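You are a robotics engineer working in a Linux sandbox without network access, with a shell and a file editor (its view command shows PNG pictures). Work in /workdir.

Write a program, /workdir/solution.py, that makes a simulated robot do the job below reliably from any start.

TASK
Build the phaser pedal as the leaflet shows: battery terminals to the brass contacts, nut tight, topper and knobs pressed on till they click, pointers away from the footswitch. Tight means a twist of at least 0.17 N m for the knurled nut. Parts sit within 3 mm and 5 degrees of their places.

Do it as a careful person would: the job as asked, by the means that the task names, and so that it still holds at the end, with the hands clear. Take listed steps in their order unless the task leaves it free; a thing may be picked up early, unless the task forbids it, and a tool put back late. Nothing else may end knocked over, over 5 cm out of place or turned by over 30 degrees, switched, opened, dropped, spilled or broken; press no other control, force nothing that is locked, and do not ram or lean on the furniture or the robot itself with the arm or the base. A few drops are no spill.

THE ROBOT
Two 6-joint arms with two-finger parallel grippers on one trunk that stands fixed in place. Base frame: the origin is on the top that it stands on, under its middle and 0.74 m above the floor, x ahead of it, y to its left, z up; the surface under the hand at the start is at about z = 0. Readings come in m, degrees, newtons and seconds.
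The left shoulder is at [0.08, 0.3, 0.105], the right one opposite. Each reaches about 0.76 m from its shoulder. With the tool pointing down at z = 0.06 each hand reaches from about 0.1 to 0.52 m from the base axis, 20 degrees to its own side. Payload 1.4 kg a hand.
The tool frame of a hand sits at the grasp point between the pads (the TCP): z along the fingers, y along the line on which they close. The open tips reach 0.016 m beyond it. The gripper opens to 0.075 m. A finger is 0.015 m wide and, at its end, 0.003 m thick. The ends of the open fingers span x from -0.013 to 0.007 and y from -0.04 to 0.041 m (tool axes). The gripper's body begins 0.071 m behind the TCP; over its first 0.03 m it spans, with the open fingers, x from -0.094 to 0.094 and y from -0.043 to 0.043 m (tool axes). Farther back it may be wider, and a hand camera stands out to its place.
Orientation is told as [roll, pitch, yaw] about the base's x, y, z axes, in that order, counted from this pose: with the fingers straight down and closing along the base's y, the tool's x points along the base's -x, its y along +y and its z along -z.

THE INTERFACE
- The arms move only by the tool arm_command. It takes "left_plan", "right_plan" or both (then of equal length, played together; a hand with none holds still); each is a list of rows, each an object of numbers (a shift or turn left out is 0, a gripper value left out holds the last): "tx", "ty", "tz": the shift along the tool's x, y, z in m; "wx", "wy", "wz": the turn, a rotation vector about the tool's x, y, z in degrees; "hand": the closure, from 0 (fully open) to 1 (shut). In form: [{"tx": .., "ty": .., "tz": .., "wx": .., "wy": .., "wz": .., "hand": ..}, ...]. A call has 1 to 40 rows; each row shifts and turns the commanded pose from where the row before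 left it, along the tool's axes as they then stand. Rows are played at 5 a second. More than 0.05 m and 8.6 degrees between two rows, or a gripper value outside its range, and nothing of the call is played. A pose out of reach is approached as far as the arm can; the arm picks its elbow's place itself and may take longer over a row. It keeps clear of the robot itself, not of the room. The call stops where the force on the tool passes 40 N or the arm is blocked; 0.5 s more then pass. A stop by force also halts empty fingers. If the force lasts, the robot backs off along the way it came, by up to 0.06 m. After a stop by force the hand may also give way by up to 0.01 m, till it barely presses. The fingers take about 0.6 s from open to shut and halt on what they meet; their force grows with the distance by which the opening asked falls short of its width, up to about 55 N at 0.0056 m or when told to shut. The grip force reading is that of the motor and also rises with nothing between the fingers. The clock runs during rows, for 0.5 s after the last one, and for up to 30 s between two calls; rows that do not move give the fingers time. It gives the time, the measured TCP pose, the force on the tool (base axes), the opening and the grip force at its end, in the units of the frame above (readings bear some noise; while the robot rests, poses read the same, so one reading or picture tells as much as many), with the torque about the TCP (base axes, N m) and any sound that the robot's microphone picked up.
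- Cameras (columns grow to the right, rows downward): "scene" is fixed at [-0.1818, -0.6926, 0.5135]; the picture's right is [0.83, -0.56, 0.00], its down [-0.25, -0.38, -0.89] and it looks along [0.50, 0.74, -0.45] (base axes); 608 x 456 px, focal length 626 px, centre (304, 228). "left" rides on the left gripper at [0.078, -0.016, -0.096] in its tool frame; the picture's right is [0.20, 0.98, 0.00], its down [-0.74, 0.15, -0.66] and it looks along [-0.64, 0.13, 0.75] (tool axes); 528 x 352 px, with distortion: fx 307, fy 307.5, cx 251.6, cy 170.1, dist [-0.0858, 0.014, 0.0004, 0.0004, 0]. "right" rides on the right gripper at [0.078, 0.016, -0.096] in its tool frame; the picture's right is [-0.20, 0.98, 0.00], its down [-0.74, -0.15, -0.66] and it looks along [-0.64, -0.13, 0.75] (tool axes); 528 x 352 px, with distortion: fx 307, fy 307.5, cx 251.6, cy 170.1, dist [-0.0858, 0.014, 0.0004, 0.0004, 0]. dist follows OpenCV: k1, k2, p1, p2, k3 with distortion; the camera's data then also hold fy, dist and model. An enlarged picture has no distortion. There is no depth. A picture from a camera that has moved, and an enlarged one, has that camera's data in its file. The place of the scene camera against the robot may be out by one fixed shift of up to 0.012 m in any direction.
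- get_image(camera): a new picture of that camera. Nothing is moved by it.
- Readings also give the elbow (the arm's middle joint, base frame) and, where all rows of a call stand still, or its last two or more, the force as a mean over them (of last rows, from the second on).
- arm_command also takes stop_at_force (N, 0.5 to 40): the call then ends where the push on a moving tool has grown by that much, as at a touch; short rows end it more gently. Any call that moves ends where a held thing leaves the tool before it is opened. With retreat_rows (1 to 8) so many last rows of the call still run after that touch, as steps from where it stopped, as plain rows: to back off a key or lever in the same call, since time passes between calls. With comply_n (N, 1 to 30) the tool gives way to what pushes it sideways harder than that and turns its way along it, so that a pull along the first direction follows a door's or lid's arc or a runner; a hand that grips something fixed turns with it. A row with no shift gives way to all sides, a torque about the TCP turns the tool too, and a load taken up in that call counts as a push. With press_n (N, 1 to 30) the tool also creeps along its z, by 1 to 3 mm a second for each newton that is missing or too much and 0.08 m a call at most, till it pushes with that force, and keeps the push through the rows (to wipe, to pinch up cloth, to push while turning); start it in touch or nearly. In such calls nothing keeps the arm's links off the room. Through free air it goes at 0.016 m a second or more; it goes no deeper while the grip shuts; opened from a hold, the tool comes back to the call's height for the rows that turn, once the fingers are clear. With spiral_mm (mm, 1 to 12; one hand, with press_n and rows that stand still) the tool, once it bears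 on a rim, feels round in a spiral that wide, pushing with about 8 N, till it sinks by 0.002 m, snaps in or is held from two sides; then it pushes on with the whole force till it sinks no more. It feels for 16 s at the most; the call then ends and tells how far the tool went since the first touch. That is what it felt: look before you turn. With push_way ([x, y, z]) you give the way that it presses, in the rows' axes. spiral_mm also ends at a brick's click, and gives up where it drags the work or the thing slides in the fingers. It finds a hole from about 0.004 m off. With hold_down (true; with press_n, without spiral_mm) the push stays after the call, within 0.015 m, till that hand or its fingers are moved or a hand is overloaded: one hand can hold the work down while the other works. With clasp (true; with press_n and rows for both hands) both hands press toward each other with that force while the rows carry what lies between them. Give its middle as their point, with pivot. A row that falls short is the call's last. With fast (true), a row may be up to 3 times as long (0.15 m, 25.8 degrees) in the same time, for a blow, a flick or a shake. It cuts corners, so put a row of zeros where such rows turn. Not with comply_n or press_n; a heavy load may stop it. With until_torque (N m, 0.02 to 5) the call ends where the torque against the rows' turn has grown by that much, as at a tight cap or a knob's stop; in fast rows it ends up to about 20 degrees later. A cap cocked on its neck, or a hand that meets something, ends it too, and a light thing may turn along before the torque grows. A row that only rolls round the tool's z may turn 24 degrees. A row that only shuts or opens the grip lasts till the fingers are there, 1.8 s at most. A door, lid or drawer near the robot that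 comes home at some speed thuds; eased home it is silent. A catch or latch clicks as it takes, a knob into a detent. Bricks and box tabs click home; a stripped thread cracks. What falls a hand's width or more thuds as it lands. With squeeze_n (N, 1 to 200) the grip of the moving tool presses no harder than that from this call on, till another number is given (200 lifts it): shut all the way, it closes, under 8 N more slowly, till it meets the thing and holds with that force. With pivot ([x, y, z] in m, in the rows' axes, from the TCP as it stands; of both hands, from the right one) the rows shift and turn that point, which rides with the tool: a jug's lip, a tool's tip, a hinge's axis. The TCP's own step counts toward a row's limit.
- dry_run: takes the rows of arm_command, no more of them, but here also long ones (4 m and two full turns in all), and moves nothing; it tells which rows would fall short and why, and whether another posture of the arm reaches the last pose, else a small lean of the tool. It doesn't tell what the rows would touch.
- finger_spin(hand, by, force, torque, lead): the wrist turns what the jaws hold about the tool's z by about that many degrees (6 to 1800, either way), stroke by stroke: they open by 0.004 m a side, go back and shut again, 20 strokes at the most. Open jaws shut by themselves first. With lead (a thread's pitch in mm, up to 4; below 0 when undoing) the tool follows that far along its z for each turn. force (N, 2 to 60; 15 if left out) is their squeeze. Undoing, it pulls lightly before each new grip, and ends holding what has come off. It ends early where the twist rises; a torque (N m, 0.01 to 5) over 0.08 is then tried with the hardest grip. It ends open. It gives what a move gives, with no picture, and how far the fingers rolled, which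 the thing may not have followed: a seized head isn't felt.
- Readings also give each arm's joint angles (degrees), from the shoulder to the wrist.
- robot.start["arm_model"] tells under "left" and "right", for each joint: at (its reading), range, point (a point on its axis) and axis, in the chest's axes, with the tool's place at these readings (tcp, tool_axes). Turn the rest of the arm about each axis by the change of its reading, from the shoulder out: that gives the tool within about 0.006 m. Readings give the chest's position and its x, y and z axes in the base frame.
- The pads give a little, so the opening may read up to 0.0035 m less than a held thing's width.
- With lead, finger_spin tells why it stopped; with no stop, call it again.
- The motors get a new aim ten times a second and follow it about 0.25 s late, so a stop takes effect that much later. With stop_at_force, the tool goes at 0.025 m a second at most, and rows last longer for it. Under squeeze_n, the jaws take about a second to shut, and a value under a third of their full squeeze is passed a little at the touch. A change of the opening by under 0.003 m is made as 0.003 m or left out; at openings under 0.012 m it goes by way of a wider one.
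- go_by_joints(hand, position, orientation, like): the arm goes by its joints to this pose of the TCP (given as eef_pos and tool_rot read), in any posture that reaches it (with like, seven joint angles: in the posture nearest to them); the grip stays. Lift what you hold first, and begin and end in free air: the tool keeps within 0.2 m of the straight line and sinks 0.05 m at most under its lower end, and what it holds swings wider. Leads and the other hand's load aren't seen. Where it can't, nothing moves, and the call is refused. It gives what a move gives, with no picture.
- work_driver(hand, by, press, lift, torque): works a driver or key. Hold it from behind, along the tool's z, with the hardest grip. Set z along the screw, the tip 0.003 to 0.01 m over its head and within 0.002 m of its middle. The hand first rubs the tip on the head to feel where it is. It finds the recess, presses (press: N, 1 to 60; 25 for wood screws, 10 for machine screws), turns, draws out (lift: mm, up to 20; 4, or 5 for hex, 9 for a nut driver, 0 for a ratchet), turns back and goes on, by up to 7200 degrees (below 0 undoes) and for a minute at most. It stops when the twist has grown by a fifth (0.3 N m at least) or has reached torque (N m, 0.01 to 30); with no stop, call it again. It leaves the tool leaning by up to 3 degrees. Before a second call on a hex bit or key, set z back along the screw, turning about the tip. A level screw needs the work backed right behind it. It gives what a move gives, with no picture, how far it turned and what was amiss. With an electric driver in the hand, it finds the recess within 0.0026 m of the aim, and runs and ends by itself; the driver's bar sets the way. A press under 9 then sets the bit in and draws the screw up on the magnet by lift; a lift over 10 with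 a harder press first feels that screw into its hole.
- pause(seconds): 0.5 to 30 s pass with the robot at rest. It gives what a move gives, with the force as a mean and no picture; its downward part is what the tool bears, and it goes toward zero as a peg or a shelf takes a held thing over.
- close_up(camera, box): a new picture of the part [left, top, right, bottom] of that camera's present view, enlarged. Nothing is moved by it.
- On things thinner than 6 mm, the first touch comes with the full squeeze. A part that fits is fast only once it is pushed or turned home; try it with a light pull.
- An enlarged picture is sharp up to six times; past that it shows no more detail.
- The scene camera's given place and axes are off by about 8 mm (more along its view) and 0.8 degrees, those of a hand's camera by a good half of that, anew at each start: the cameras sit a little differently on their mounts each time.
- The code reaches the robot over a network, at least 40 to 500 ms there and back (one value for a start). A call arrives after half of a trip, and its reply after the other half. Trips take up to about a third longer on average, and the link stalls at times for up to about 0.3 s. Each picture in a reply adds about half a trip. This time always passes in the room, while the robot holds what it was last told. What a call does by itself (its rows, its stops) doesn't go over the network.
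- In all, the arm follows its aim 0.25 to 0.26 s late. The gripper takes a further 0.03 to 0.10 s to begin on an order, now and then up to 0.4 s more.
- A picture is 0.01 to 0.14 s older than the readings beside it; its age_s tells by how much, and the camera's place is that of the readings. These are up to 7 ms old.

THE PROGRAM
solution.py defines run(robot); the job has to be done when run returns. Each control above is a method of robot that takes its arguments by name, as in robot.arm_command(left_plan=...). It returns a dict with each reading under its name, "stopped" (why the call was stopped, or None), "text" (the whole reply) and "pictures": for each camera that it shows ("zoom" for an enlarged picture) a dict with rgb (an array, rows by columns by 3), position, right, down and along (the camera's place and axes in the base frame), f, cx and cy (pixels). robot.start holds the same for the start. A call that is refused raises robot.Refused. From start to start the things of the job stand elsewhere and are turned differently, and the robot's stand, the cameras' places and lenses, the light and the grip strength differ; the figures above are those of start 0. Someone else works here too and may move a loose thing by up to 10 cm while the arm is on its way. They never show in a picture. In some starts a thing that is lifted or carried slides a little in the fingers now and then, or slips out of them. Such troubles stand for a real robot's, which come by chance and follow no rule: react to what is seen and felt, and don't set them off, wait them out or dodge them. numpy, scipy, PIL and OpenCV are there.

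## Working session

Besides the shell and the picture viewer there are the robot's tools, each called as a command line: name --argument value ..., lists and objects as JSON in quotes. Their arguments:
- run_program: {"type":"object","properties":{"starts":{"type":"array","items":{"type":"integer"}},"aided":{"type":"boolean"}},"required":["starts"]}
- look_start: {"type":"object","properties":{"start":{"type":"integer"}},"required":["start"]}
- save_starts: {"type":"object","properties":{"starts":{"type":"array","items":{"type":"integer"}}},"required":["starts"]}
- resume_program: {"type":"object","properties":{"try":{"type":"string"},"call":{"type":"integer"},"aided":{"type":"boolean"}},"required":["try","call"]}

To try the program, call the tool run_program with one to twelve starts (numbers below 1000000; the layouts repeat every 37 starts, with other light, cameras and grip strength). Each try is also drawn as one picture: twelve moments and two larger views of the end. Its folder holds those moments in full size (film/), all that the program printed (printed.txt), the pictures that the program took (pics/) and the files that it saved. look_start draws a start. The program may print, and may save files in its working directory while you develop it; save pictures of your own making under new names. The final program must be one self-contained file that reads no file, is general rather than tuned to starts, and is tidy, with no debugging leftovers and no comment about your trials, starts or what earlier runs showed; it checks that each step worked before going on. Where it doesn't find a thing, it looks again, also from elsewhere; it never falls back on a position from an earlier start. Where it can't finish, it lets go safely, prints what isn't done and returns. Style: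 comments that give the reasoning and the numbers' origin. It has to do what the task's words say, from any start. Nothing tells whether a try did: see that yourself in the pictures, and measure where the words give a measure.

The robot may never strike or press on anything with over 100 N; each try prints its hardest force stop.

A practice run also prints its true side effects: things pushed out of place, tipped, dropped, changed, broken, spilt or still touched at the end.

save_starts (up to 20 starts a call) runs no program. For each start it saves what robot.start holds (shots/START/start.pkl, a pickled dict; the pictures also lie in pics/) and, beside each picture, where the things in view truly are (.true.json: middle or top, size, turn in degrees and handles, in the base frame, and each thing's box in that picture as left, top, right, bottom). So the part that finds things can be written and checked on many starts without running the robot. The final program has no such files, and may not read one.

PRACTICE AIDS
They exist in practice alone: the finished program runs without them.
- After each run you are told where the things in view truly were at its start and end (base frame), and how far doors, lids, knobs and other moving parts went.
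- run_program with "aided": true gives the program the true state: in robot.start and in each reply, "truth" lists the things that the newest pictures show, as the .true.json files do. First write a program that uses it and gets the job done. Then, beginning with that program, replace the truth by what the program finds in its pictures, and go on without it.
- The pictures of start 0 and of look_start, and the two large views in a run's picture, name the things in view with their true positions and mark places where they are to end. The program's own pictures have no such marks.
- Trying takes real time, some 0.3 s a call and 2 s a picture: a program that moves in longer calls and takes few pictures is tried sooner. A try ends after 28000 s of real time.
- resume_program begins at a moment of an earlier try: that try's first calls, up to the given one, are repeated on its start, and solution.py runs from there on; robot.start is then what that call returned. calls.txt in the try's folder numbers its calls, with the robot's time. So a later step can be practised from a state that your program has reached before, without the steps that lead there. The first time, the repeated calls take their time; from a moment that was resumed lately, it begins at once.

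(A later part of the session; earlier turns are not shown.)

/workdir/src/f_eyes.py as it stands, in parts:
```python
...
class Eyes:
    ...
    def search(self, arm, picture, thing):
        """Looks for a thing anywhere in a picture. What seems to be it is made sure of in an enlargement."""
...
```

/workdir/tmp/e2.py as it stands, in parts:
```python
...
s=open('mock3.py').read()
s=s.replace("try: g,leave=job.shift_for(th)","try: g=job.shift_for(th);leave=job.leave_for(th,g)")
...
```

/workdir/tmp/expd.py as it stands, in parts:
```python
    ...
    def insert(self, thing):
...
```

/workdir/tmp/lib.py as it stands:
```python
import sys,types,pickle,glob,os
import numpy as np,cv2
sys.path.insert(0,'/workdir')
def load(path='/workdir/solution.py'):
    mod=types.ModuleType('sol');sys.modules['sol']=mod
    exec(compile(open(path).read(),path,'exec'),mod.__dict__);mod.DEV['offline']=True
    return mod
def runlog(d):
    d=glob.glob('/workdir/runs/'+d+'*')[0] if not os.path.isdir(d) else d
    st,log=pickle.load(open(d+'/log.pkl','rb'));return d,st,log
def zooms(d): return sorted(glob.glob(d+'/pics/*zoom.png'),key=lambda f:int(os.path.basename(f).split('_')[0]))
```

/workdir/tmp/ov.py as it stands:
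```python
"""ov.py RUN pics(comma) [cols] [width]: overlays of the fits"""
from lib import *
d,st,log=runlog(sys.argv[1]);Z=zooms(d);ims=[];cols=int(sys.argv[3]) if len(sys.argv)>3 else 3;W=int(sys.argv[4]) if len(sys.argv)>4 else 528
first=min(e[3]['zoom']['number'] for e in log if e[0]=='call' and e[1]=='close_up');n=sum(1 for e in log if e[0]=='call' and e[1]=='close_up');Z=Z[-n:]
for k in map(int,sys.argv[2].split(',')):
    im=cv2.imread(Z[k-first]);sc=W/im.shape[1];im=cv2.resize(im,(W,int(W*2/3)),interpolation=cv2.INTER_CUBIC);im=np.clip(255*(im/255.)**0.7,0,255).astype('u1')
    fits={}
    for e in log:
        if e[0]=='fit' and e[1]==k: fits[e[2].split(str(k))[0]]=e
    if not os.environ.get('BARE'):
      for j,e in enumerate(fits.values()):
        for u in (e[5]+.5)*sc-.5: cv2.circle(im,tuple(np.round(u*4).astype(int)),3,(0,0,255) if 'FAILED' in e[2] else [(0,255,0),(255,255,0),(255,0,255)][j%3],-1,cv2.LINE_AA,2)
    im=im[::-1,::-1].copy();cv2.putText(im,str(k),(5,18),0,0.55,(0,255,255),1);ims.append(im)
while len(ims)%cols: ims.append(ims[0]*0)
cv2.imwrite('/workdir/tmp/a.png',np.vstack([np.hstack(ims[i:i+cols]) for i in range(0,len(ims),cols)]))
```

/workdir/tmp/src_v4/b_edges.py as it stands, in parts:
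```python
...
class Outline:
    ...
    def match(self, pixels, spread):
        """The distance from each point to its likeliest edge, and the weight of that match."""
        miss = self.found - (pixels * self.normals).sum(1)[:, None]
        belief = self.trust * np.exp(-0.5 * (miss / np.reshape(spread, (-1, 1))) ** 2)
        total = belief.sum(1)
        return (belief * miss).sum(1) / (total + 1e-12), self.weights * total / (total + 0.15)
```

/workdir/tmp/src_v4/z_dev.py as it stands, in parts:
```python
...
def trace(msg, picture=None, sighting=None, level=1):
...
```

View /workdir/runs/036_start120/film.png

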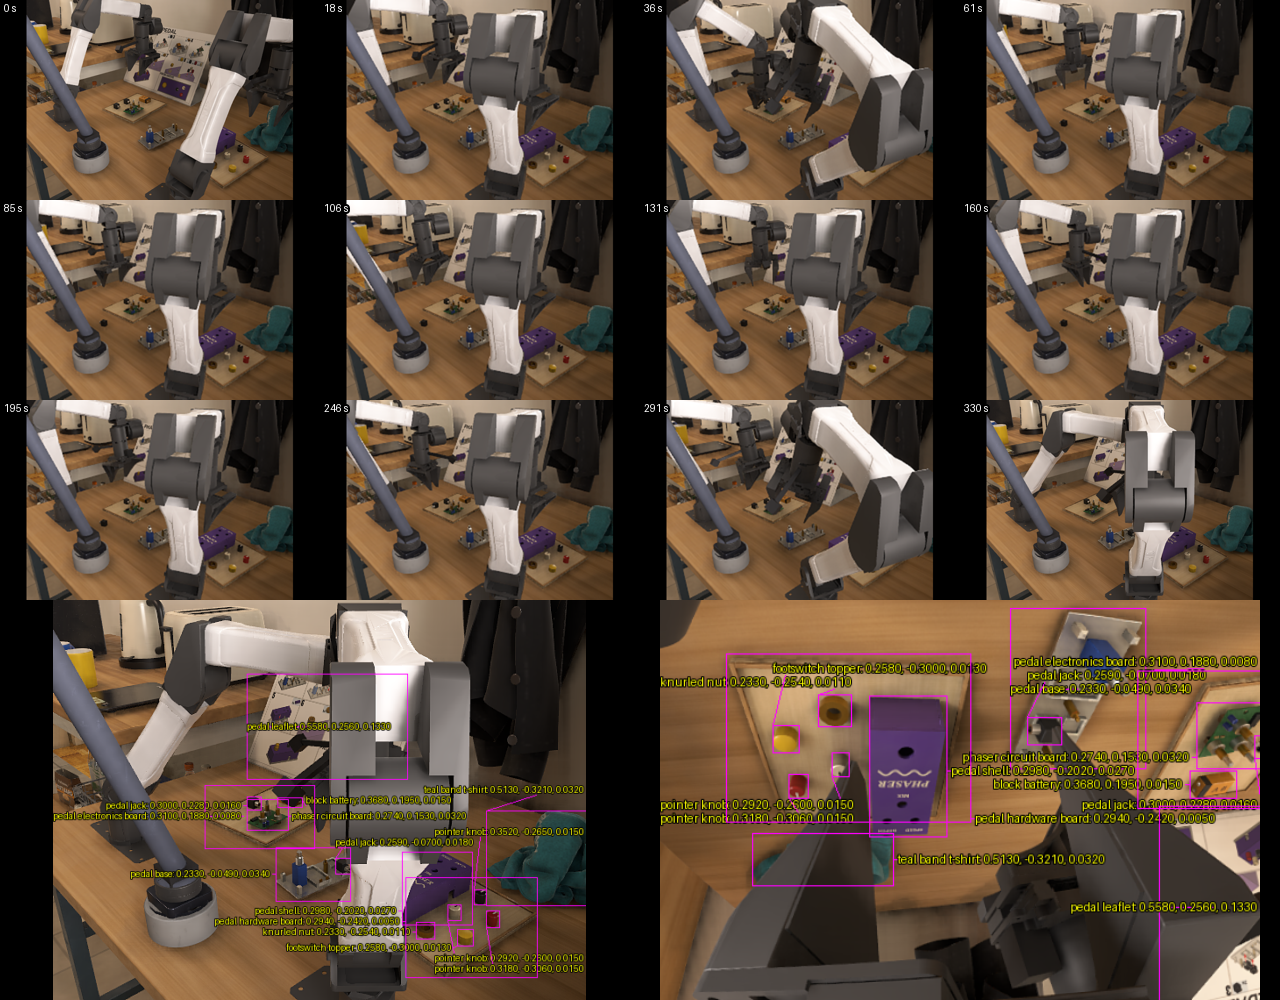

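```bash
cd /workdir/tmp; sed -n 319,324p ../runs/036_start120/trace.txt | cut -c1-420; grep -n "TROUBLE\|found \| done\|shift\|set down\|grip \|gripped\|leant\|caught" ../runs/036_start122/trace.txt | cut -c1-150 | sed -n '30,200p' | awk 'BEGIN{p=0} /done nut/{p=1} p' | head -120
```

```text
247 320.4 CHECKPOINT done first jack at call 247
248 320.4    dry every row is in reach
249 320.4    dry every row is in reach
250 320.4    dry every row is in reach
250 320.4   shift second jack by left w26.7 leans 0 0 landing 0
251 323.1       arm_command  F[-0.6  0.6  0.1] M[0.01 0.01 0.02] w74.9 None | right hand out of reach, approached as far as the arm can: row 5 (row 5: the arm would meet the other arm; short by 0.026 m and 7.0 degrees) the right forearm leant on something, up to 7 N
809:561 766.8  done nut [ -0.06  -0.18   0.03   0.05   0.14 -21.21]
810:561 766.8 CHECKPOINT done nut at call 561
812:562 766.8   grip topper 0 0 14
828:572 781.4   gripped topper: opening 19.0
832:577 787.8   TROUBLE DROP topper
842:585 795.0    found fallen topper r235 0.42/0.87 at [ 277.98 -306.52   15.02] t179 y-29.3
846:588 795.0   shift topper by right w20 leans 34 35 landing 120
857:597 811.6   gripped topper: opening 18.7
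861:599 811.6   set down topper at [ 228.53 -215.86   19.49] t110 y-60 lean 35
872:613 834.3    found fallen topper r243 0.49/0.82 at [ 226.74 -214.87   18.51] t89 y-66.1
876:616 834.3   shift topper by right w20 leans 34 35 landing 20
888:625 851.6   gripped topper: opening 18.4
892:627 851.6   set down topper at [ 224.16 -208.29    9.55] t21 y-60 lean 35
902:641 874.4    found fallen topper r251 0.54/0.86 at [ 224.05 -209.88   22.19] t179 y0.8
908:646 874.4   shift topper by right w20 leans 34 35 landing 120
923:657 893.8   gripped topper: opening 18.0
927:659 893.8   set down topper at [ 228.56 -215.79   19.59] t111 y-56 lean 35
938:673 916.9    found fallen topper r260 0.45/0.69 at [ 226.95 -212.78   22.27] t94 y-53.8
945:679 916.9   shift topper by right w20 leans 34 -35 landing 25
961:688 935.7   gripped topper: opening 18.7
966:690 935.7   set down topper at [ 224.26 -208.37    9.37] t20 y-60 lean 35
976:704 957.9    found fallen topper r268 0.54/0.85 at [ 223.96 -210.14   22.22] t179 y-34.2
982:709 957.9   shift topper by right w20 leans 34 35 landing 120
995:718 975.5   gripped topper: opening 18.4
999:720 975.5   set down topper at [ 228.68 -215.73   19.58] t111 y-66 lean 35
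1009:734 998.9    found fallen topper r276 0.51/0.80 at [ 225.02 -215.15   17.75] t88 y-64.6
1013:737 998.9   shift topper by right w20 leans 33 35 landing 20
1027:748 1018.8   gripped topper: opening 18.4
1031:750 1018.8   set down topper at [ 227.7  -209.7     9.53] t21 y-165 lean 35
1043:764 1040.4    found fallen topper r285 0.52/0.86 at [ 227.32 -210.13   20.77] t179 y73.9
1049:769 1040.4   shift topper by right w20 leans 34 35 landing 120
1064:780 1060.2   gripped topper: opening 18.4
1068:782 1060.2   set down topper at [ 256.14 -260.13   19.36] t109 y40 lean 35
1077:796 1083.5    found fallen topper r294 0.38/0.77 at [ 258.99 -267.49   17.12] t94 y97.4
1083:801 1083.5   shift topper by right w20 leans 34 35 landing 25
1100:816 1107.8   gripped topper: opening 18.4
1104:818 1107.8   set down topper at [ 256.07 -251.51   10.02] t24 y-119 lean 35
1114:832 1131.0    found fallen topper r305 0.46/0.86 at [ 251.59 -253.19    6.34] t1 y-9.4
1116:833 1131.0   grip topper 0 0 14
1130:842 1147.0   gripped topper: opening 19.0
1172:867 1175.8  done topper [ 0.21 -0.23 -0.25  0.07  0.17 -0.09]
1173:867 1175.8 CHECKPOINT done topper at call 867
1175:868 1175.8   grip black knob 0 0 14
1191:880 1192.0   gripped black knob: opening 15.0
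1195:885 1198.3   TROUBLE DROP black knob
1208:901 1217.4    found fallen black knob r338 0.50/0.85 at [ 293.57 -155.26   14.52] t89 y141.5
1214:906 1217.4   shift black knob by right w16 leans 24 -35 landing 30
1225:915 1238.8   gripped black knob: opening 15.0
1229:917 1238.8   set down black knob at [ 251.81 -256.76    9.88] t29 y45 lean 35
1238:931 1260.3    found fallen black knob r346 0.43/0.79 at [ 243.45 -259.61    6.34] t1 y-45.3
1240:932 1260.3   grip black knob 0 0 14
1255:943 1279.0   gripped black knob: opening 15.0
1313:974 1313.7  done black knob [ 0.4  -0.5  -0.53  0.3   0.34 -0.21]
1314:974 1313.7 CHECKPOINT done black knob at call 974
1316:975 1313.7   grip red knob 0 0 14
1330:985 1327.7   gripped red knob: opening 15.0
1388:1001 1344.0  red knob caught at [-1.01  0.04 13.98 -0.19  0.2   0.18]
1463:1022 1364.8  red knob caught at [-0.74  0.61 13.53  0.51 -0.48  0.08]
1526:1040 1382.8  red knob caught at [-0.16 -0.49 13.51  0.22  0.08  0.16]
1578:1055 1398.0  red knob caught at [ 0.26  0.81 17.13  1.02 -0.5   0.02]
1651:1076 1418.8  red knob caught at [-0.13 -0.32 13.49  0.27 -0.39  0.13]
1703:1091 1434.2  red knob caught at [-0.   -0.51 13.41  0.4  -0.21 -0.04]
1704:1092 1437.1   TROUBLE the red knob will not go into its seat
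1707:1093 1437.1   set down red knob at [ 314.7  -253.23    7.46] t0 y1 lean 0
1714:1108 1459.0    found fallen red knob r447 0.28/0.78 at [ 313.29 -253.62    5.33] t1 y1.4
1716:1109 1459.0   grip red knob 0 0 14
1730:1120 1476.2   gripped red knob: opening 15.0
1772:1133 1490.0  red knob caught at [-0.95 -0.34 12.64  0.12 -0.06 -0.18]
1814:1145 1502.5  red knob caught at [ 0.13 -1.17 12.59  0.35 -0.12  0.12]
1874:1163 1520.4  red knob caught at [-0.64 -0.04 12.36  0.38 -0.26 -0.01]
1935:1181 1538.3  red knob caught at [-0.27 -0.33 12.53  0.2   0.12  0.03]
1987:1196 1553.6  red knob caught at [ 0.23 -0.35 12.36  0.2   0.23 -0.07]
2029:1208 1566.2  red knob caught at [-0.29 -0.99 12.42  0.2  -0.   -0.04]
2030:1209 1569.2   TROUBLE the red knob will not go into its seat
2033:1210 1569.2   set down red knob at [ 314.7  -253.23    7.46] t0 y1 lean 0
2040:1224 1589.8    found fallen red knob r514 0.56/0.78 at [ 312.83 -254.18    5.56] t1 y2.1
2042:1225 1589.8   grip red knob 0 0 14
2054:1234 1604.9   gripped red knob: opening 15.0
2108:1250 1621.4  red knob caught at [ 0.35 -0.23 14.03  0.77 -0.54 -0.2 ]
2180:1271 1642.6  red knob caught at [-1.12 -0.48 13.84  0.54 -0.51  0.16]
2222:1283 1654.9  red knob caught at [-0.53 -0.57 13.95  0.72 -0.35  0.13]
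2274:1298 1669.9  red knob caught at [ 0.24 -0.35 13.81  0.6  -0.08 -0.12]
2296:1304 1676.8  red knob caught at [-0.13 -0.93 14.01 -0.14 -0.06 -0.05]
2369:1325 1697.8  red knob caught at [-0.71 -0.99 13.8   0.05  0.12  0.09]
2370:1326 1700.7   TROUBLE the red knob will not go into its seat
2373:1327 1700.7   set down red knob at [ 314.7  -253.23    7.46] t0 y1 lean 0
2380:1342 1722.3    found fallen red knob r582 0.55/0.78 at [ 313.04 -255.84    5.26] t1 y2.0
2382:1343 1722.3   grip red knob 0 0 14
2394:1352 1737.2   gripped red knob: opening 15.0
2467:1374 1759.3  red knob caught at [-1.02  0.01 13.65  0.32 -0.14 -0.15]
2529:1392 1777.3  red knob caught at [-0.09 -0.28 13.69  0.3  -0.31  0.32]
2581:1407 1792.4  red knob caught at [-0.68 -0.32 13.77  0.14 -0.15  0.3 ]
2653:1428 1813.6  red knob caught at [-0.72 -0.52 13.75  0.33 -0.2   0.27]
2695:1440 1826.6  red knob caught at [-0.86 -0.85 13.74  0.38 -0.26 -0.12]
2757:1458 1844.9  red knob caught at [-0.5  -0.07 13.86  0.29 -0.22 -0.07]
2758:1459 1848.0   TROUBLE the red knob will not go into its seat
2761:1460 1848.0   set down red knob at [ 314.7  -253.23    7.46] t0 y1 lean 1
2768:1474 1868.6    found fallen red knob r660 0.26/0.78 at [ 312.37 -252.51    4.98] t1 y1.1
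2770:1475 1868.6   grip red knob 0 0 14
2782:1484 1884.1   gripped red knob: opening 15.0
2835:1500 1900.7  red knob caught at [ 0.7  -0.41 13.25  0.51 -0.26  0.12]
2877:1512 1913.7  red knob caught at [ 0.05 -0.11 13.07  0.49 -0.35  0.  ]
2918:1524 1926.4  red knob caught at [-1.01 -1.24 13.14 -0.03  0.07 -0.14]
2956:1536 1939.1  red knob caught at [-0.08 -0.27 13.12  0.52 -0.31 -0.02]
2993:1548 1951.6  red knob caught at [-0.42 -0.21 13.48  0.07 -0.06  0.2 ]
3035:1563 1966.4  red knob caught at [-0.41 -0.52 13.15  0.23 -0.01  0.06]
3036:1564 1969.4   TROUBLE the red knob will not go into its seat
3039:1565 1969.4   set down red knob at [ 314.7  -253.23    7.46] t0 y1 lean 0
3046:1580 1990.9    found fallen red knob r720 0.33/0.78 at [ 311.11 -253.77    5.07] t1 y1.9
3048:1581 1990.9   grip red knob 0 0 14
3060:1590 2006.2   gripped red knob: opening 15.0
3104:1606 2022.4  red knob caught at [ 0.07  0.01 12.92  0.46 -0.25 -0.03]
3146:1621 2037.0  red knob caught at [ 0.22 -0.19 12.8   0.31 -0.18 -0.01]
3204:1642 2057.8  red knob caught at [-0.31 -0.25 12.73  0.43  0.08  0.13]
3238:1654 2070.2  red knob caught at [-1.28 -0.49 12.77  0.3  -0.34  0.09]
3296:1675 2091.1  red knob caught at [-0.01  0.25 12.91  0.54 -0.35  0.06]
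3347:1693 2109.1  red knob caught at [ 0.36 -0.08 13.    0.14  0.26 -0.36]
3348:1694 2112.1   TROUBLE the red knob will not go into its seat
```

```bash
cd /workdir/tmp; sed -n 1330,1390p ../runs/036_start122/trace.txt | cut -c1-150; sed -n 1704,1730p ../runs/036_start122/trace.txt | cut -c1-150; python3 ov.py 036_start122 243,260,276,294,251,305 3 440
```

```text
985 1327.7   gripped red knob: opening 15.0
986 1327.7    see red knob r374 0.48/0.81 s4 len 101 d[1.03 0.27 0.18 0.06 0.31 0.1 ]
986 1327.7   held red knob: [ 0.38 -0.19 -0.79  0.05  0.28  0.13]
988 1332.0      rival shell 0.71 s14 -> 0.72 s1 len 280 d[ 0.32 -1.53  1.13  2.94 -0.42  0.03]
988 1332.0    see shell r375 0.36/0.71 s14 len 283 d[-1.89 -3.3   0.84 -0.27  0.13  0.07]
988 1332.0      rival circuit board 0.11 s2 -> 0.12 s1 len 96 d[ 0.64 -0.06  0.13  3.5  -0.72  0.55]
988 1332.0    see circuit board r375 0.01/0.11 s2 len 104 d[ 0.15 -0.17 -0.02  0.09  0.02 -0.21] FAILED
988 1332.0    see red knob r375 0.53/0.80 s0 len 102 d[ 0.05  0.02 -0.05 -0.04 -0.08 -0.19]
989 1332.0      rival shell 0.47 s71 -> 0.54 s3 len 223 d[-1.89 -1.39  0.96  0.17  1.27 -0.88]
989 1332.0    see shell l376 0.03/0.47 s71 len 226 d[-0.65 -1.92  0.26 -0.06  0.08 -0.16] FAILED
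989 1332.0      rival circuit board 0.11 s0 -> 0.26 s9 len 114 d[ 0.45 -1.69  4.91 -1.22  6.53  4.96]
989 1332.0    see circuit board l376 -0.00/0.11 s0 len 86 d[ 0.13  0.    0.03 -0.   -0.01  0.04] FAILED
989 1332.0    see red knob l376 0.46/0.81 s13 len 50 d[-1.23 -0.53 -0.04  0.28 -0.3  -0.22]
989 1332.0   watch red knob: miss [ 3.35  2.44 38.14  0.48 -0.27 -0.22] doubt [0.35 0.3  0.33 0.39 0.29 0.79]
991 1334.8      rival shell 0.69 s1 -> 0.71 s6 len 261 d[ 0.57 -3.16  0.37 -4.63  0.36  0.11]
991 1334.8    see shell r377 0.48/0.69 s1 len 268 d[-0.08 -0.18 -0.25 -0.04 -0.09  0.07]
991 1334.8      rival circuit board 0.08 s0 -> 0.13 s4 len 87 d[ 0.84 -2.6   2.28 -0.73 -0.01  0.63]
991 1334.8    see circuit board r377 0.01/0.08 s0 len 94 d[ 0.09 -0.04  0.03 -0.02  0.01  0.03] FAILED
991 1334.8    see red knob r377 0.51/0.79 s0 len 101 d[ 0.1  -0.01 -0.14  0.02 -0.01 -0.09]
992 1334.8      rival shell 0.54 s59 -> 0.53 s4 len 292 d[-2.64 -0.8   1.28  0.18  0.44 -0.08]
992 1334.8    see shell l378 0.06/0.54 s59 len 253 d[-1.19 -2.    0.14 -0.12  0.18 -0.05] FAILED
992 1334.8      rival circuit board 0.10 s0 -> 0.24 s5 len 76 d[1.39 0.84 0.51 3.35 5.16 5.2 ]
992 1334.8    see circuit board l378 -0.00/0.10 s0 len 85 d[-0.05  0.01 -0.02  0.    0.    0.02] FAILED
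992 1334.8    see red knob l378 0.55/0.84 s2 len 55 d[-0.2  -0.22  0.35 -0.04  0.04 -0.11]
992 1334.8   watch red knob: miss [-0.42 -1.3  22.7  -0.27  0.47 -0.31] doubt [0.34 0.26 0.35 0.34 0.25 0.72]
994 1337.7      rival shell 0.71 s0 -> 0.74 s1 len 237 d[ 1.25 -0.84 -0.04 -0.7  -0.04  0.02]
994 1337.7    see shell r379 0.45/0.71 s0 len 249 d[ 0.06 -0.25 -0.01 -0.01 -0.05  0.02]
994 1337.7      rival circuit board 0.10 s1 -> 0.22 s6 len 71 d[ 1.44 -1.86  2.02  6.07  1.98  2.19]
994 1337.7    see circuit board r379 0.00/0.10 s1 len 76 d[ 0.19 -0.16 -0.01  0.01  0.02 -0.06] FAILED
994 1337.7    see red knob r379 0.53/0.79 s1 len 100 d[ 0.15 -0.05 -0.23  0.01 -0.   -0.01]
995 1337.7      rival shell 0.52 s42 -> 0.55 s3 len 267 d[-2.34 -0.4   1.27  0.27  0.72 -0.33]
995 1337.7    see shell l380 0.10/0.52 s42 len 244 d[-1.03 -1.78  0.02 -0.12  0.19 -0.02] FAILED
995 1337.7      rival circuit board 0.12 s1 -> 0.25 s4 len 92 d[ 1.33  0.43  2.48 -0.05  3.    5.87]
995 1337.7    see circuit board l380 -0.00/0.12 s1 len 77 d[ 0.18 -0.13  0.14 -0.01 -0.02  0.  ] FAILED
995 1337.7    see red knob l380 0.52/0.84 s2 len 52 d[ 0.27  0.02  0.35 -0.05  0.01 -0.  ]
995 1337.7   watch red knob: miss [-1.17 -0.74 15.21 -0.33  0.25 -0.03] doubt [0.35 0.24 0.35 0.3  0.22 0.66]
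997 1340.5      rival shell 0.69 s2 -> 0.74 s1 len 240 d[ 1.44 -0.14  0.3   0.72 -0.15  0.01]
997 1340.5    see shell r381 0.44/0.69 s2 len 257 d[ 0.06 -0.4   0.32 -0.01 -0.01  0.02]
997 1340.5      rival circuit board 0.10 s1 -> 0.16 s3 len 56 d[ 1.42 -0.16  2.38  2.62  3.37 -2.24]
997 1340.5    see circuit board r381 0.01/0.10 s1 len 74 d[ 0.23 -0.19  0.    0.02  0.02 -0.1 ] FAILED
997 1340.5    see red knob r381 0.52/0.79 s1 len 100 d[ 0.14 -0.04 -0.22  0.02 -0.01  0.  ]
998 1340.5      rival shell 0.53 s41 -> 0.55 s1 len 232 d[-0.66 -1.66  0.08  0.03  1.26 -0.71]
998 1340.5    see shell l382 0.12/0.53 s41 len 239 d[-1.1  -1.71 -0.18 -0.11  0.22 -0.01] FAILED
998 1340.5      rival circuit board 0.11 s3 -> 0.26 s4 len 89 d[1.16 0.71 2.08 0.92 3.75 5.34]
998 1340.5    see circuit board l382 0.00/0.11 s3 len 76 d[ 0.04 -0.54  0.31 -0.06 -0.02 -0.01] FAILED
998 1340.5    see red knob l382 0.54/0.86 s0 len 57 d[ 0.01  0.07  0.   -0.01  0.01 -0.  ]
998 1340.5   watch red knob: miss [-0.74 -0.07 14.27 -0.24  0.18 -0.03] doubt [0.35 0.24 0.34 0.28 0.21 0.62]
999 1344.0   lowered red knob to 5.9: [-0.9   0.31 13.51 -0.27  0.19  0.09] F 9.4
1000 1344.0    see shell r383 0.47/0.73 s2 len 245 d[ 0.28  0.26 -0.45 -0.   -0.04  0.07]
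1000 1344.0      rival circuit board 0.11 s1 -> 0.24 s7 len 67 d[ 1.32 -2.56  2.45  4.95  0.76  3.8 ]
1000 1344.0    see circuit board r383 0.00/0.11 s1 len 71 d[ 0.39 -0.4   0.01  0.01  0.01 -0.16] FAILED
1000 1344.0    see red knob r383 0.52/0.77 s0 len 101 d[ 0.16 -0.02 -0.23  0.08 -0.04  0.16]
1001 1344.0      rival shell 0.53 s30 -> 0.53 s2 len 244 d[-1.02 -1.8   0.16 -0.03  0.99 -0.53]
1001 1344.0    see shell l384 0.12/0.53 s30 len 243 d[-1.43 -1.88 -0.08 -0.11  0.16  0.07] FAILED
1001 1344.0      rival circuit board 0.12 s2 -> 0.25 s4 len 86 d[1.85 0.71 1.77 0.93 2.55 4.94]
1001 1344.0    see circuit board l384 -0.01/0.12 s2 len 73 d[ 0.61 -0.34  0.19 -0.02 -0.03 -0.22] FAILED
1001 1344.0    see red knob l384 0.51/0.84 s2 len 52 d[ 0.04 -0.2   0.53 -0.01  0.   -0.04]
1001 1344.0   watch red knob: miss [-1.01  0.04 13.98 -0.19  0.2   0.18] doubt [0.63 0.59 0.39 0.42 0.33 0.87]
1001 1344.0  red knob caught at [-1.01  0.04 13.98 -0.19  0.2   0.18]
1003 1347.0      rival shell 0.69 s7 -> 0.72 s1 len 268 d[ 0.72 -0.95  1.01 -1.1   0.26 -0.16]
1003 1347.0    see shell r385 0.47/0.69 s7 len 281 d[ 0.47 -0.25  0.87 -0.02  0.01 -0.14]
1092 1437.1   TROUBLE the red knob will not go into its seat
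1092 1437.1 CHECKPOINT trouble at call 1092
1093 1437.1    dry every row is in reach
1093 1437.1   set down red knob at [ 314.7  -253.23    7.46] t0 y1 lean 0
1095 1440.8    see red knob r445 0.58/0.81 s0 len 101 d[-0.02 -0.    0.04  0.02  0.03  0.16]
1103 1455.7    dry every row is in reach
1104 1455.7    dry every row is in reach
1105 1455.7    dry every row is in reach
1107 1459.0    fingers right 0.81 s35 [-4.59 -3.66 11.67 -0.8  -0.71 -0.21]
1107 1459.0    see cream knob r446 0.49/0.81 s4 len 156 d[ 1.64 -0.03  1.22  0.12 -0.07  0.01]
1108 1459.0    found fallen red knob r447 0.28/0.78 at [ 313.29 -253.62    5.33] t1 y1.4
1109 1459.0    dry every row is in reach
1109 1459.0   grip red knob 0 0 14
1109 1459.0   standby 430 -20 12 -20 [ 65.23 137.76 233.62]
1112 1466.4    fingers right 0.72 s53 [-4.62 -3.66 11.68 -0.8  -0.71 -0.21]
1112 1466.4    see red knob r448 0.48/0.79 s1 len 150 d[-0.29 -0.6   0.91 -0.13  0.04 -0.19]
1112 1466.4    see cream knob r448 0.55/0.82 s1 len 147 d[ 0.14  0.2  -0.51 -0.04 -0.16  0.12]
1113 1466.4    see red knob r449 0.55/0.81 s1 len 150 d[-0.   -0.12 -0.23  0.07  0.05  0.02]
1113 1466.4   pick red knob: miss [ -0.7   -0.77 -79.55] F -1.7
1115 1469.9    see red knob r450 0.52/0.81 s4 len 145 d[ 1.28  0.2  -0.06  0.1  -0.1   0.06]
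1115 1469.9   pick red knob: miss [  1.68   0.45 -21.61] F 0.4
1117 1471.9    see red knob r451 0.50/0.82 s6 len 142 d[ 0.84  0.86 -0.8   0.03 -0.02  0.06]
1117 1471.9   pick red knob: miss [1.78 0.56 0.38] F 1.9
1119 1473.9    see red knob r452 0.52/0.81 s5 len 143 d[ 0.5  -0.65 -0.28  0.03  0.02 -0.06]
1119 1473.9   pick red knob: miss [-0.02 -0.54  0.24] F 0.9
1120 1476.2       arm_command squeeze_n=50 F[-0.2 -0.2 -0.3] M[-0.01  0.03  0.01] w15.0 None | 
1120 1476.2   gripped red knob: opening 15.0
```

View /workdir/tmp/a.png

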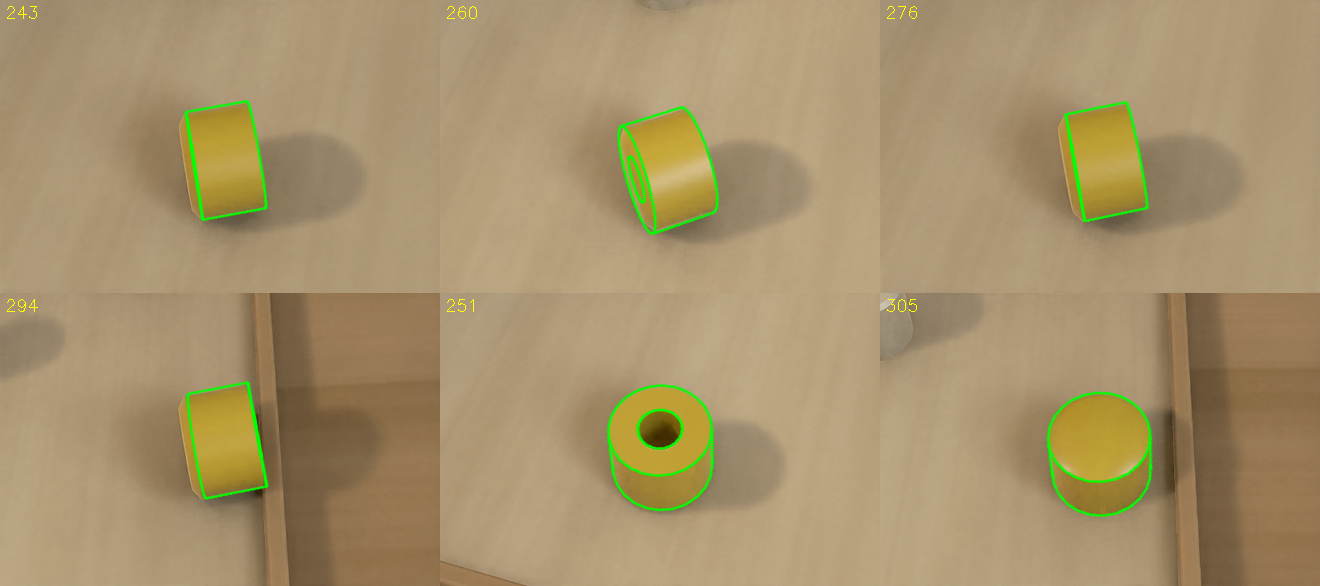

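```bash
cd /workdir/tmp; cat > split.py <<'E'
import re,glob,collections,sys
C=collections.Counter();ex=[]
for f in sorted(glob.glob('/workdir/runs/03[3-6]_*/trace.txt')):
    pics=collections.OrderedDict()
    for l in open(f):
        m=re.match(r'\s*(\d+)\s+[\d.]+\s+see (.+?) ([lr]\d+) (\S+)/(\S+) s(\d+) len (\d+)',l)
        if m: pics.setdefault(m[3],[]).append((m[2],float(m[5]),int(m[6]),int(m[7]),'FAILED' in l,int(m[1])))
        w=re.search(r'watch (.+?):',l)
        if w:
            last=list(pics.items())[-2:]
            for k,v in last:
                ped=[x for x in v if x[0] in('base','shell','circuit board') and x[0]!=w[1]]
                key='none' if not ped else 'allfail' if all(x[4] for x in ped) else 'somefail' if any(x[4] for x in ped) else 'ok'
                if '036_start122' in f and v[0][5]>985: continue
                C[w[1],key]+=1
                if key=='allfail': ex.append((f.split('/')[-2],w[1],k,ped))
            pics.clear()
for k in sorted(C): print(k,C[k])
for e in ex[:40]: print(e)
print(len(ex))
E
python3 split.py
```

```text
('battery', 'allfail') 1
('battery', 'ok') 593
('black knob', 'ok') 218
('circuit board', 'allfail') 9
('circuit board', 'none') 18
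('circuit board', 'ok') 459
('cream knob', 'ok') 178
('first jack', 'ok') 762
('nut', 'allfail') 2
('nut', 'ok') 493
('nut', 'somefail') 1
('red knob', 'allfail') 4
('red knob', 'ok') 202
('second jack', 'ok') 632
('shell', 'allfail') 3
('shell', 'none') 72
('shell', 'ok') 128
('shell', 'somefail') 1
('topper', 'ok') 204
('033_start48', 'shell', 'r112', [('circuit board', 0.57, 3, 93, True, 213)])
('033_start54', 'shell', 'r102', [('circuit board', 0.57, 1, 93, True, 190)])
('035_start74', 'circuit board', 'l152', [('base', 0.2, 3, 261, True, 342)])
('035_start74', 'circuit board', 'r153', [('base', 0.25, 9, 648, True, 343)])
('035_start76', 'shell', 'l175', [('circuit board', 0.3, 24, 725, True, 373), ('base', 0.31, 15, 932, True, 373)])
('035_start78', 'circuit board', 'l169', [('base', 0.38, 12, 133, True, 412)])
('035_start78', 'circuit board', 'r170', [('base', 0.22, 31, 646, True, 413)])
('035_start80', 'nut', 'r160', [('shell', 0.18, 11, 306, True, 335), ('circuit board', 0.17, 2, 109, True, 335), ('base', 0.33, 16, 363, True, 335)])
('035_start80', 'nut', 'l161', [('shell', 0.43, 25, 446, True, 336), ('circuit board', 0.41, 1, 41, True, 336), ('base', 0.42, 6, 212, True, 336)])
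('035_start86', 'red knob', 'r307', [('shell', 0.16, 3, 266, True, 629), ('circuit board', 0.18, 4, 103, True, 629)])
('035_start86', 'red knob', 'l308', [('shell', 0.23, 5, 209, True, 630), ('circuit board', 0.17, 2, 98, True, 630)])
('035_start88', 'circuit board', 'r162', [('base', 0.26, 45, 619, True, 387)])
('036_start114', 'circuit board', 'l134', [('base', 0.31, 8, 293, True, 308)])
('036_start114', 'circuit board', 'r135', [('base', 0.21, 35, 596, True, 309)])
('036_start127', 'red knob', 'r297', [('shell', 0.22, 5, 273, True, 633), ('circuit board', 0.18, 0, 55, True, 633)])
('036_start127', 'red knob', 'l298', [('shell', 0.26, 1, 239, True, 634), ('circuit board', 0.28, 4, 100, True, 634)])
('036_start129', 'battery', 'r88', [('base', 0.58, 3, 689, True, 182)])
('036_start81', 'circuit board', 'l155', [('base', 0.13, 11, 179, True, 383)])
('036_start81', 'circuit board', 'r156', [('base', 0.2, 10, 623, True, 384)])
19
```

```bash
cd /workdir; grep -l "leant" runs/0[23]*/trace.txt | wc -l; grep "leant\|would meet" runs/03[0-6]*/trace.txt | grep -v " dry " | cut -c1-330 | awk -F: '{if(c[$1]++<2)print}'; grep -n "held up" -B6 runs/036_start89/trace.txt | cut -c1-260; grep -n "cannot reach" -B8 runs/036_start124/trace.txt | cut -c1-160
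```

```text
2
runs/030_start37/trace.txt: 58  78.4       arm_command  F[ 0.2 -1.1  1. ] M[ 0.01 -0.01  0.  ] w30.4 None | left hand out of reach, approached as far as the arm can: row 1 (row 1: the arm would meet the robot's body; short by 0.011 m and 0.0 degrees)
runs/030_start37/trace.txt: 60  79.5       arm_command  F[-2.5 -0.4  0.8] M[0.04 0.06 0.01] w30.4 None | left hand out of reach, approached as far as the arm can: row 1 (row 1: the arm would meet the robot's body; short by 0.011 m and 0.0 degrees)
runs/034_start79/trace.txt:275 302.0       arm_command  F[-1.4  3.3 -0.4] M[-0.06 -0.01 -0.02] w25.3 None | left hand out of reach, approached as far as the arm can: row 4 (row 4: the arm would meet the other arm; short by 0.006 m and 0.0 degrees)
runs/035_start76/trace.txt:680 1093.6       arm_command  F[-0.4 -0.9 -0.1] M[-0.01  0.01  0.02] w30.0 stopped in row 7 (right hand): the arm was blocked; the commanded pose is now the measured one | the right forearm leant on something, up to 13 N stops so far: 1 stopped in row 7 (right hand): the arm was blocked; the commanded 
runs/035_start76/trace.txt:688 1104.2       arm_command  F[-0.4  2.2  3.7] M[-0.02  0.   -0.01] w30.0 None | the right forearm leant on something, up to 9 N stops so far: 1
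runs/035_start86/trace.txt:875 947.6       arm_command  F[3.2 0.8 1.3] M[ 0.01 -0.07 -0.09] w30.0 None | right hand out of reach, approached as far as the arm can: row 2 (row 2: the arm would meet the robot's body; short by 0.003 m and 0.0 degrees)
runs/036_start120/trace.txt:251 323.1       arm_command  F[-0.6  0.6  0.1] M[0.01 0.01 0.02] w74.9 None | right hand out of reach, approached as far as the arm can: row 5 (row 5: the arm would meet the other arm; short by 0.026 m and 7.0 degrees) the right forearm leant on something, up to 7 N
runs/036_start120/trace.txt:255 324.5       arm_command  F[-0.7  1.3  1.7] M[-0.01  0.01 -0.01] w74.9 None | right hand out of reach, approached as far as the arm can: row 1 (row 1: the arm would meet the other arm; short by 0.016 m and 4.0 degrees)
runs/036_start124/trace.txt:191 205.3       arm_command  F[-1.5  4.1 -1.7] M[-0.09 -0.07  0.02] w33.2 None | left hand out of reach, approached as far as the arm can: row 3 (row 3: the arm would meet the other arm; short by 0.017 m and 0.0 degrees)
runs/036_start124/trace.txt:195 206.8       arm_command  F[ 0.7 -0.3 -0.9] M[-0.06 -0.01  0.01] w33.2 None | left hand out of reach, approached as far as the arm can: row 1 (row 1: the arm would meet the other arm; short by 0.009 m and 0.0 degrees)
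runs/036_start89/trace.txt:258 300.8       arm_command  F[0.1 0.1 0.4] M[ 0.05 -0.01  0.  ] w75.0 None | right hand out of reach, approached as far as the arm can: row 6 (row 6: the arm would meet the other arm; short by 0.012 m and 7.0 degrees)
322-255 297.6      rival battery 0.73 s5 -> 0.75 s6 len 146 d[-2.05 -2.76  2.06  0.22  0.9  -0.3 ]
323-255 297.6    see battery r113 0.55/0.73 s5 len 142 d[ 0.07 -0.19 -0.56  0.57  0.12 -0.03]
324-255 297.6   watch battery: miss [ 0.27 -0.27 -0.02 -0.83 -0.6   0.27] doubt [0.07 0.08 0.1  0.22 0.2  0.15]
325-255 297.6  done battery [ 0.27 -0.27 -0.02 -0.83 -0.6   0.27]
326-255 297.6 CHECKPOINT done battery at call 255
327-258 300.8       arm_command  F[0.1 0.1 0.4] M[ 0.05 -0.01  0.  ] w75.0 None | right hand out of reach, approached as far as the arm can: row 6 (row 6: the arm would meet the other arm; short by 0.012 m and 7.0 degrees)
328:258 300.8   TROUBLE the right hand was held up on its way
318-219 231.5    dry every row is in reach
319-220 231.5    dry every row is in reach
320-220 231.5   shift circuit board by left w46 leans 34 -35 landing 50
321-223 242.2    fingers left 0.79 s3 [ 3.02  1.48 -8.1  -0.02  0.1  -0.32]
322-223 242.2    see base l104 0.27/0.75 s14 len 391 d[-1.36 -0.18  1.95 -0.15  0.54  0.45]
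323-223 242.2    see circuit board l104 0.47/0.83 s7 len 161 d[-1.37  1.51  1.03 -0.15 -0.04  0.14]
324-224 242.2    see circuit board l105 0.57/0.85 s5 len 163 d[-0.05 -0.01 -0.45 -0.19 -0.22 -0.03]
325-224 242.2   pick circuit board: miss [ -2.22   1.64 -66.92] F -1.1
326:224 242.2   TROUBLE the left hand cannot reach [261. 178.  88.]
```

```bash
cd /workdir; grep -n "^1[789][0-9] \|^20[0-5] " runs/036_start124/trace.txt | grep -v " see \|rival" | cut -c1-200; python3 - <<'E'
import sys; sys.path.insert(0,'tmp')
from lib import *
for run,cs in (('036_start124',(191,195)),('034_start79',(275,)),('036_start120',(247,251)),('036_start89',(258,))):
    d,st,log=runlog(run)
    calls=[e for e in log if e[0]=='call']
    for c in cs:
        k=c-1
        while 'left_eef_pos' not in calls[k][3]: k-=1
        r=calls[k][3]
        print(run,c,*[(s,r[s+'_eef_pos'],r[s+'_tool_rot'],r[s+'_elbow']) for s in ('left','right')],sep='\n  ')
E
```

```text
247:172 190.0   watch battery: miss [ 1.81  0.53 78.04  0.24  0.28  1.04] doubt [0.13 0.14 0.17 0.17 0.19 0.14]
253:175 192.4   watch battery: miss [-1.26  2.25 19.72 -0.28  0.18  0.35] doubt [0.06 0.07 0.1  0.15 0.16 0.12]
259:178 194.1   watch battery: miss [-1.39  0.56 11.34 -0.11  0.18  0.12] doubt [0.05 0.06 0.1  0.14 0.14 0.1 ]
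265:181 195.7   watch battery: miss [-1.04 -0.39  9.21  0.08  0.17 -0.11] doubt [0.05 0.06 0.11 0.13 0.13 0.09]
271:184 197.4   watch battery: miss [-0.8  -0.41  9.23 -0.06  0.12 -0.3 ] doubt [0.05 0.06 0.11 0.12 0.12 0.09]
272:185 200.1   lowered battery to 0.0: [-0.67  0.11  0.65  0.06 -0.   -0.1 ] F 1.7
277:188 201.4   watch battery: miss [-0.98 -0.22  0.47 -0.32  0.43 -0.46] doubt [0.14 0.21 0.34 0.32 0.45 0.25]
278:188 201.4 CHECKPOINT in battery at call 188
279:190 204.1   standby 380 -20 0 0 [ 100.89 -168.96  204.84]
280:191 205.3       arm_command  F[-1.5  4.1 -1.7] M[-0.09 -0.07  0.02] w33.2 None | left hand out of reach, approached as far as the arm can: row 3 (row 3: the arm would meet the other arm; short by 
287:193 205.3   watch battery: miss [-0.55 -0.07  0.03 -0.52 -0.08  0.07] doubt [0.08 0.08 0.09 0.2  0.27 0.14]
288:193 205.3  done battery [-0.55 -0.07  0.03 -0.52 -0.08  0.07]
289:193 205.3 CHECKPOINT done battery at call 193
290:194 205.3    dry every row is in reach
291:194 205.3   grip circuit board 0 0 14
292:194 205.3   standby 380 -20 0 0 [ 100.89 -168.82  204.83]
293:195 206.8       arm_command  F[ 0.7 -0.3 -0.9] M[-0.06 -0.01  0.01] w33.2 None | left hand out of reach, approached as far as the arm can: row 1 (row 1: the arm would meet the other arm; short by 
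294:197 211.2    fingers left 0.80 s3 [ 2.91  1.53 -8.19  0.01  0.16 -0.32]
297:198 211.2   pick circuit board: miss [  1.32  -2.65 -77.43] F 0.5
299:200 212.9   pick circuit board: miss [  1.76  -1.54 -46.9 ] F 0.4
301:202 214.9   pick circuit board: miss [ 1.84 -2.45  0.14] F 0.3
303:204 216.2   pick circuit board: miss [ 1.23 -0.51  0.64] F -0.5
304:205 218.0       arm_command squeeze_n=25.0 F[1.1 0.4 0.6] M[ 0.02  0.05 -0.07] w45.4 None | 
305:205 218.0   gripped circuit board: opening 45.4
036_start124
  191
  ('left', [0.1948, -0.0346, 0.0841], [-1.3, -2.3, -94.1], [0.1091, 0.167, 0.339])
  ('right', [0.1033, -0.1609, 0.2107], [1.6, -23.0, 58.2], [0.0239, -0.422, 0.324])
036_start124
  195
  ('left', [0.1945, -0.0352, 0.0843], [-1.2, -2.5, -94.1], [0.1079, 0.1669, 0.3389])
  ('right', [0.1033, -0.1609, 0.2107], [1.6, -23.0, 58.2], [0.0239, -0.422, 0.324])
034_start79
  275
  ('left', [0.2318, -0.0589, 0.0412], [1.4, 0.2, -89.8], [0.131, 0.128, 0.31])
  ('right', [0.1208, -0.1719, 0.2087], [-0.4, -21.6, 55.1], [0.0109, -0.415, 0.326])
036_start120
  247
  ('left', [0.2582, -0.0633, 0.1091], [-1.5, -6.1, -94.6], [0.144, 0.1371, 0.3122])
  ('right', [0.0695, -0.1639, 0.208], [18.7, -21.9, 29.9], [0.0201, -0.4572, 0.2961])
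036_start120
  251
  ('left', [0.2585, -0.0632, 0.109], [-1.5, -6.1, -94.5], [0.144, 0.1371, 0.3122])
  ('right', [0.1403, -0.1747, 0.1749], [7.0, -12.3, 15.8], [-0.014, -0.3848, 0.333])
036_start89
  258
  ('left', [0.2321, -0.033, 0.1083], [0.6, 2.1, -90.3], [0.129, 0.1438, 0.3219])
  ('right', [0.1497, -0.1868, 0.1768], [12.1, -9.0, 16.6], [-0.0292, -0.3651, 0.3351])
```

```bash
cd /workdir/tmp; cat mock2.py | head -70; cat lib.py | head -40; grep -h "standby" ../runs/03[3-6]*/trace.txt | awk '{print $4,$5,$6,$7}' | sort | uniq -c | sort -rn | head -30
```

```text
"""kinematic mock without pictures: things are put at their true places; checks reach, rows and time"""
import pickle,numpy as np,os,sys,json,glob
os.chdir('/tmp')
M={'__name__':'sol'};import types;mod=types.ModuleType('sol');sys.modules['sol']=mod;M=mod.__dict__
exec(compile(open('/workdir/solution.py').read(),'solution.py','exec'),M);Rotation=M['Rotation'];M['DEV']['offline']=True
M['Arm'].PLAY=np.zeros(6);M['Arm'].STIFFNESS=M['Arm'].STIFFNESS*1e4;NM=M['NM'];pose=M['pose']
LAY={}
for l in open('/workdir/tmp/layouts.txt'):
    if l[0].isdigit(): k=int(l.split()[0]);LAY[k]=[]
    else:
        n=l.split('[')[0].strip()
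        if n in NM: LAY[k].append((NM[n],eval(l[l.index('['):l.index(']')+1]),float(l.split()[-1])))
class Mock:
    Refused=KeyError
    def __init__(s,k):
        s.start=pickle.load(open(f'/workdir/shots/{k}/start.pkl','rb'));s.T={};s.st=dict(s.start,text='')
        for h in('left','right'):
            r=s.start[h+'_tool_rot'];s.T[h]=M['hand_pose'](1000*np.array(s.start[h+'_eef_pos']),r[2],r[1],r[0])
        s.t=0;s.w=0;s.pics=0
    def dry_run(s,**k): return dict(text='every row is in reach',stopped=None)
    def arm_command(s,**k):
        for h in s.T:
            assert len(k.get(h+'_plan',[]))<=40
            for r in k.get(h+'_plan',[]):
                t=np.array([r[a] for a in('tx','ty','tz')]);w=np.array([r[a] for a in('wx','wy','wz')])
                F=3 if k.get('fast') else 1;assert np.linalg.norm(t)<.05*F and np.linalg.norm(w)<8.6*F,(t,w)
                D=np.eye(4);D[:3,3]=t*1000;D[:3,:3]=Rotation.from_rotvec(w,degrees=True).as_matrix();s.T[h]=s.T[h]@D;s.t+=.2
                if 'hand' in r: s.st[h+'_gripper_width']=max(0.075*(1-r['hand']),s.w/1000 if r['hand']==1 else 0)
            s.st[h+'_eef_pos']=s.T[h][:3,3]/1000;s.st[h+'_tool_rot']=Rotation.from_matrix((s.T[h]@M['DOWN'])[:3,:3]).as_euler('xyz',degrees=True)
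            if h+'_plan' in k:
                a=s.job.arms[h=='right'];q=np.zeros(7);q[a.JOINTS]=a.solve(s.T[h],a.q)[0];s.st[h+'_joint angles']=q;s.st[h+'_force']=[0,0,0]
        s.t+=.8;s.st['time_s']=s.t
        p=getattr(s,'part',None);s.st['text']='heard: snap'
        s.st['right_moment']=[0,0,max(0,0.5-p.miss()[2])*2 if p is not None and p.kind is M['NUT'] else 0]
        return dict(s.st)
for k in map(int,sys.argv[2:]) if sys.argv[2:] else range(20):
    m=Mock(k);M['DEV']['level']=int(sys.argv[1]);job=m.job=M['Job'](M['Recorder'](m))
    L=LAY[k];out=[]
    for t in job.eyes.things:
        n=t.name.split()[-1];c=[x for x in L if x[0]==n]
        if not c: continue
        L.remove(c[0]);t.put(None,pose((c[0][1][0]*1000,c[0][1][1]*1000,t.kind.stands[0]),c[0][2]+(0 if n in('nut','topper') else 90)),np.ones(6));t.found=True;t.home=t.pose()
    def look(arm,*th,**kw): m.t+=.45;m.pics+=1;return [True]*len(th)
    job.eyes.look=look;job.look_round=lambda *a:[True]
    try: job.survey()
    except M['Trouble'] as e: print(k,'survey',e);continue
    def stay_hook(): pass
    for p in job.parts:
        if not p.found or not p.on.found: continue
        m.w=p.kind.holds[0][1]
        try:
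            G=job.grip_for(p);g=G.tool
            out.append(p.name[:5]+' %d/%d'%tuple(np.round(Rotation.from_matrix((g@M['DOWN'])[:3,:3]).as_euler('xyz',degrees=True)[[2,1]]))+'/%d'%G.spare)
            m.part=p;job.fit(p)
        except M['Trouble'] as e: out.append(str(e));p.arm.load=None
    print(k,round(m.t),m.pics,' | '.join(out))
import sys,types,pickle,glob,os
import numpy as np,cv2
sys.path.insert(0,'/workdir')
def load(path='/workdir/solution.py'):
    mod=types.ModuleType('sol');sys.modules['sol']=mod
    exec(compile(open(path).read(),path,'exec'),mod.__dict__);mod.DEV['offline']=True
    return mod
def runlog(d):
    d=glob.glob('/workdir/runs/'+d+'*')[0] if not os.path.isdir(d) else d
    st,log=pickle.load(open(d+'/log.pkl','rb'));return d,st,log
def zooms(d): return sorted(glob.glob(d+'/pics/*zoom.png'),key=lambda f:int(os.path.basename(f).split('_')[0]))
    198 380 -20 0 20
    166 380 -20 12 20
    135 380 -20 0 0
     91 430 -20 0 -20
     71 430 -28 12 20
     45 430 -28 0 0
     39 430 -20 12 -20
     31 430 -20 12 20
     23 430 -20 0 0
     16 430 -28 0 -20
      8 430 -28 0 20
      2 430 -28 12 -20
      1 430 -20 -24 20
```

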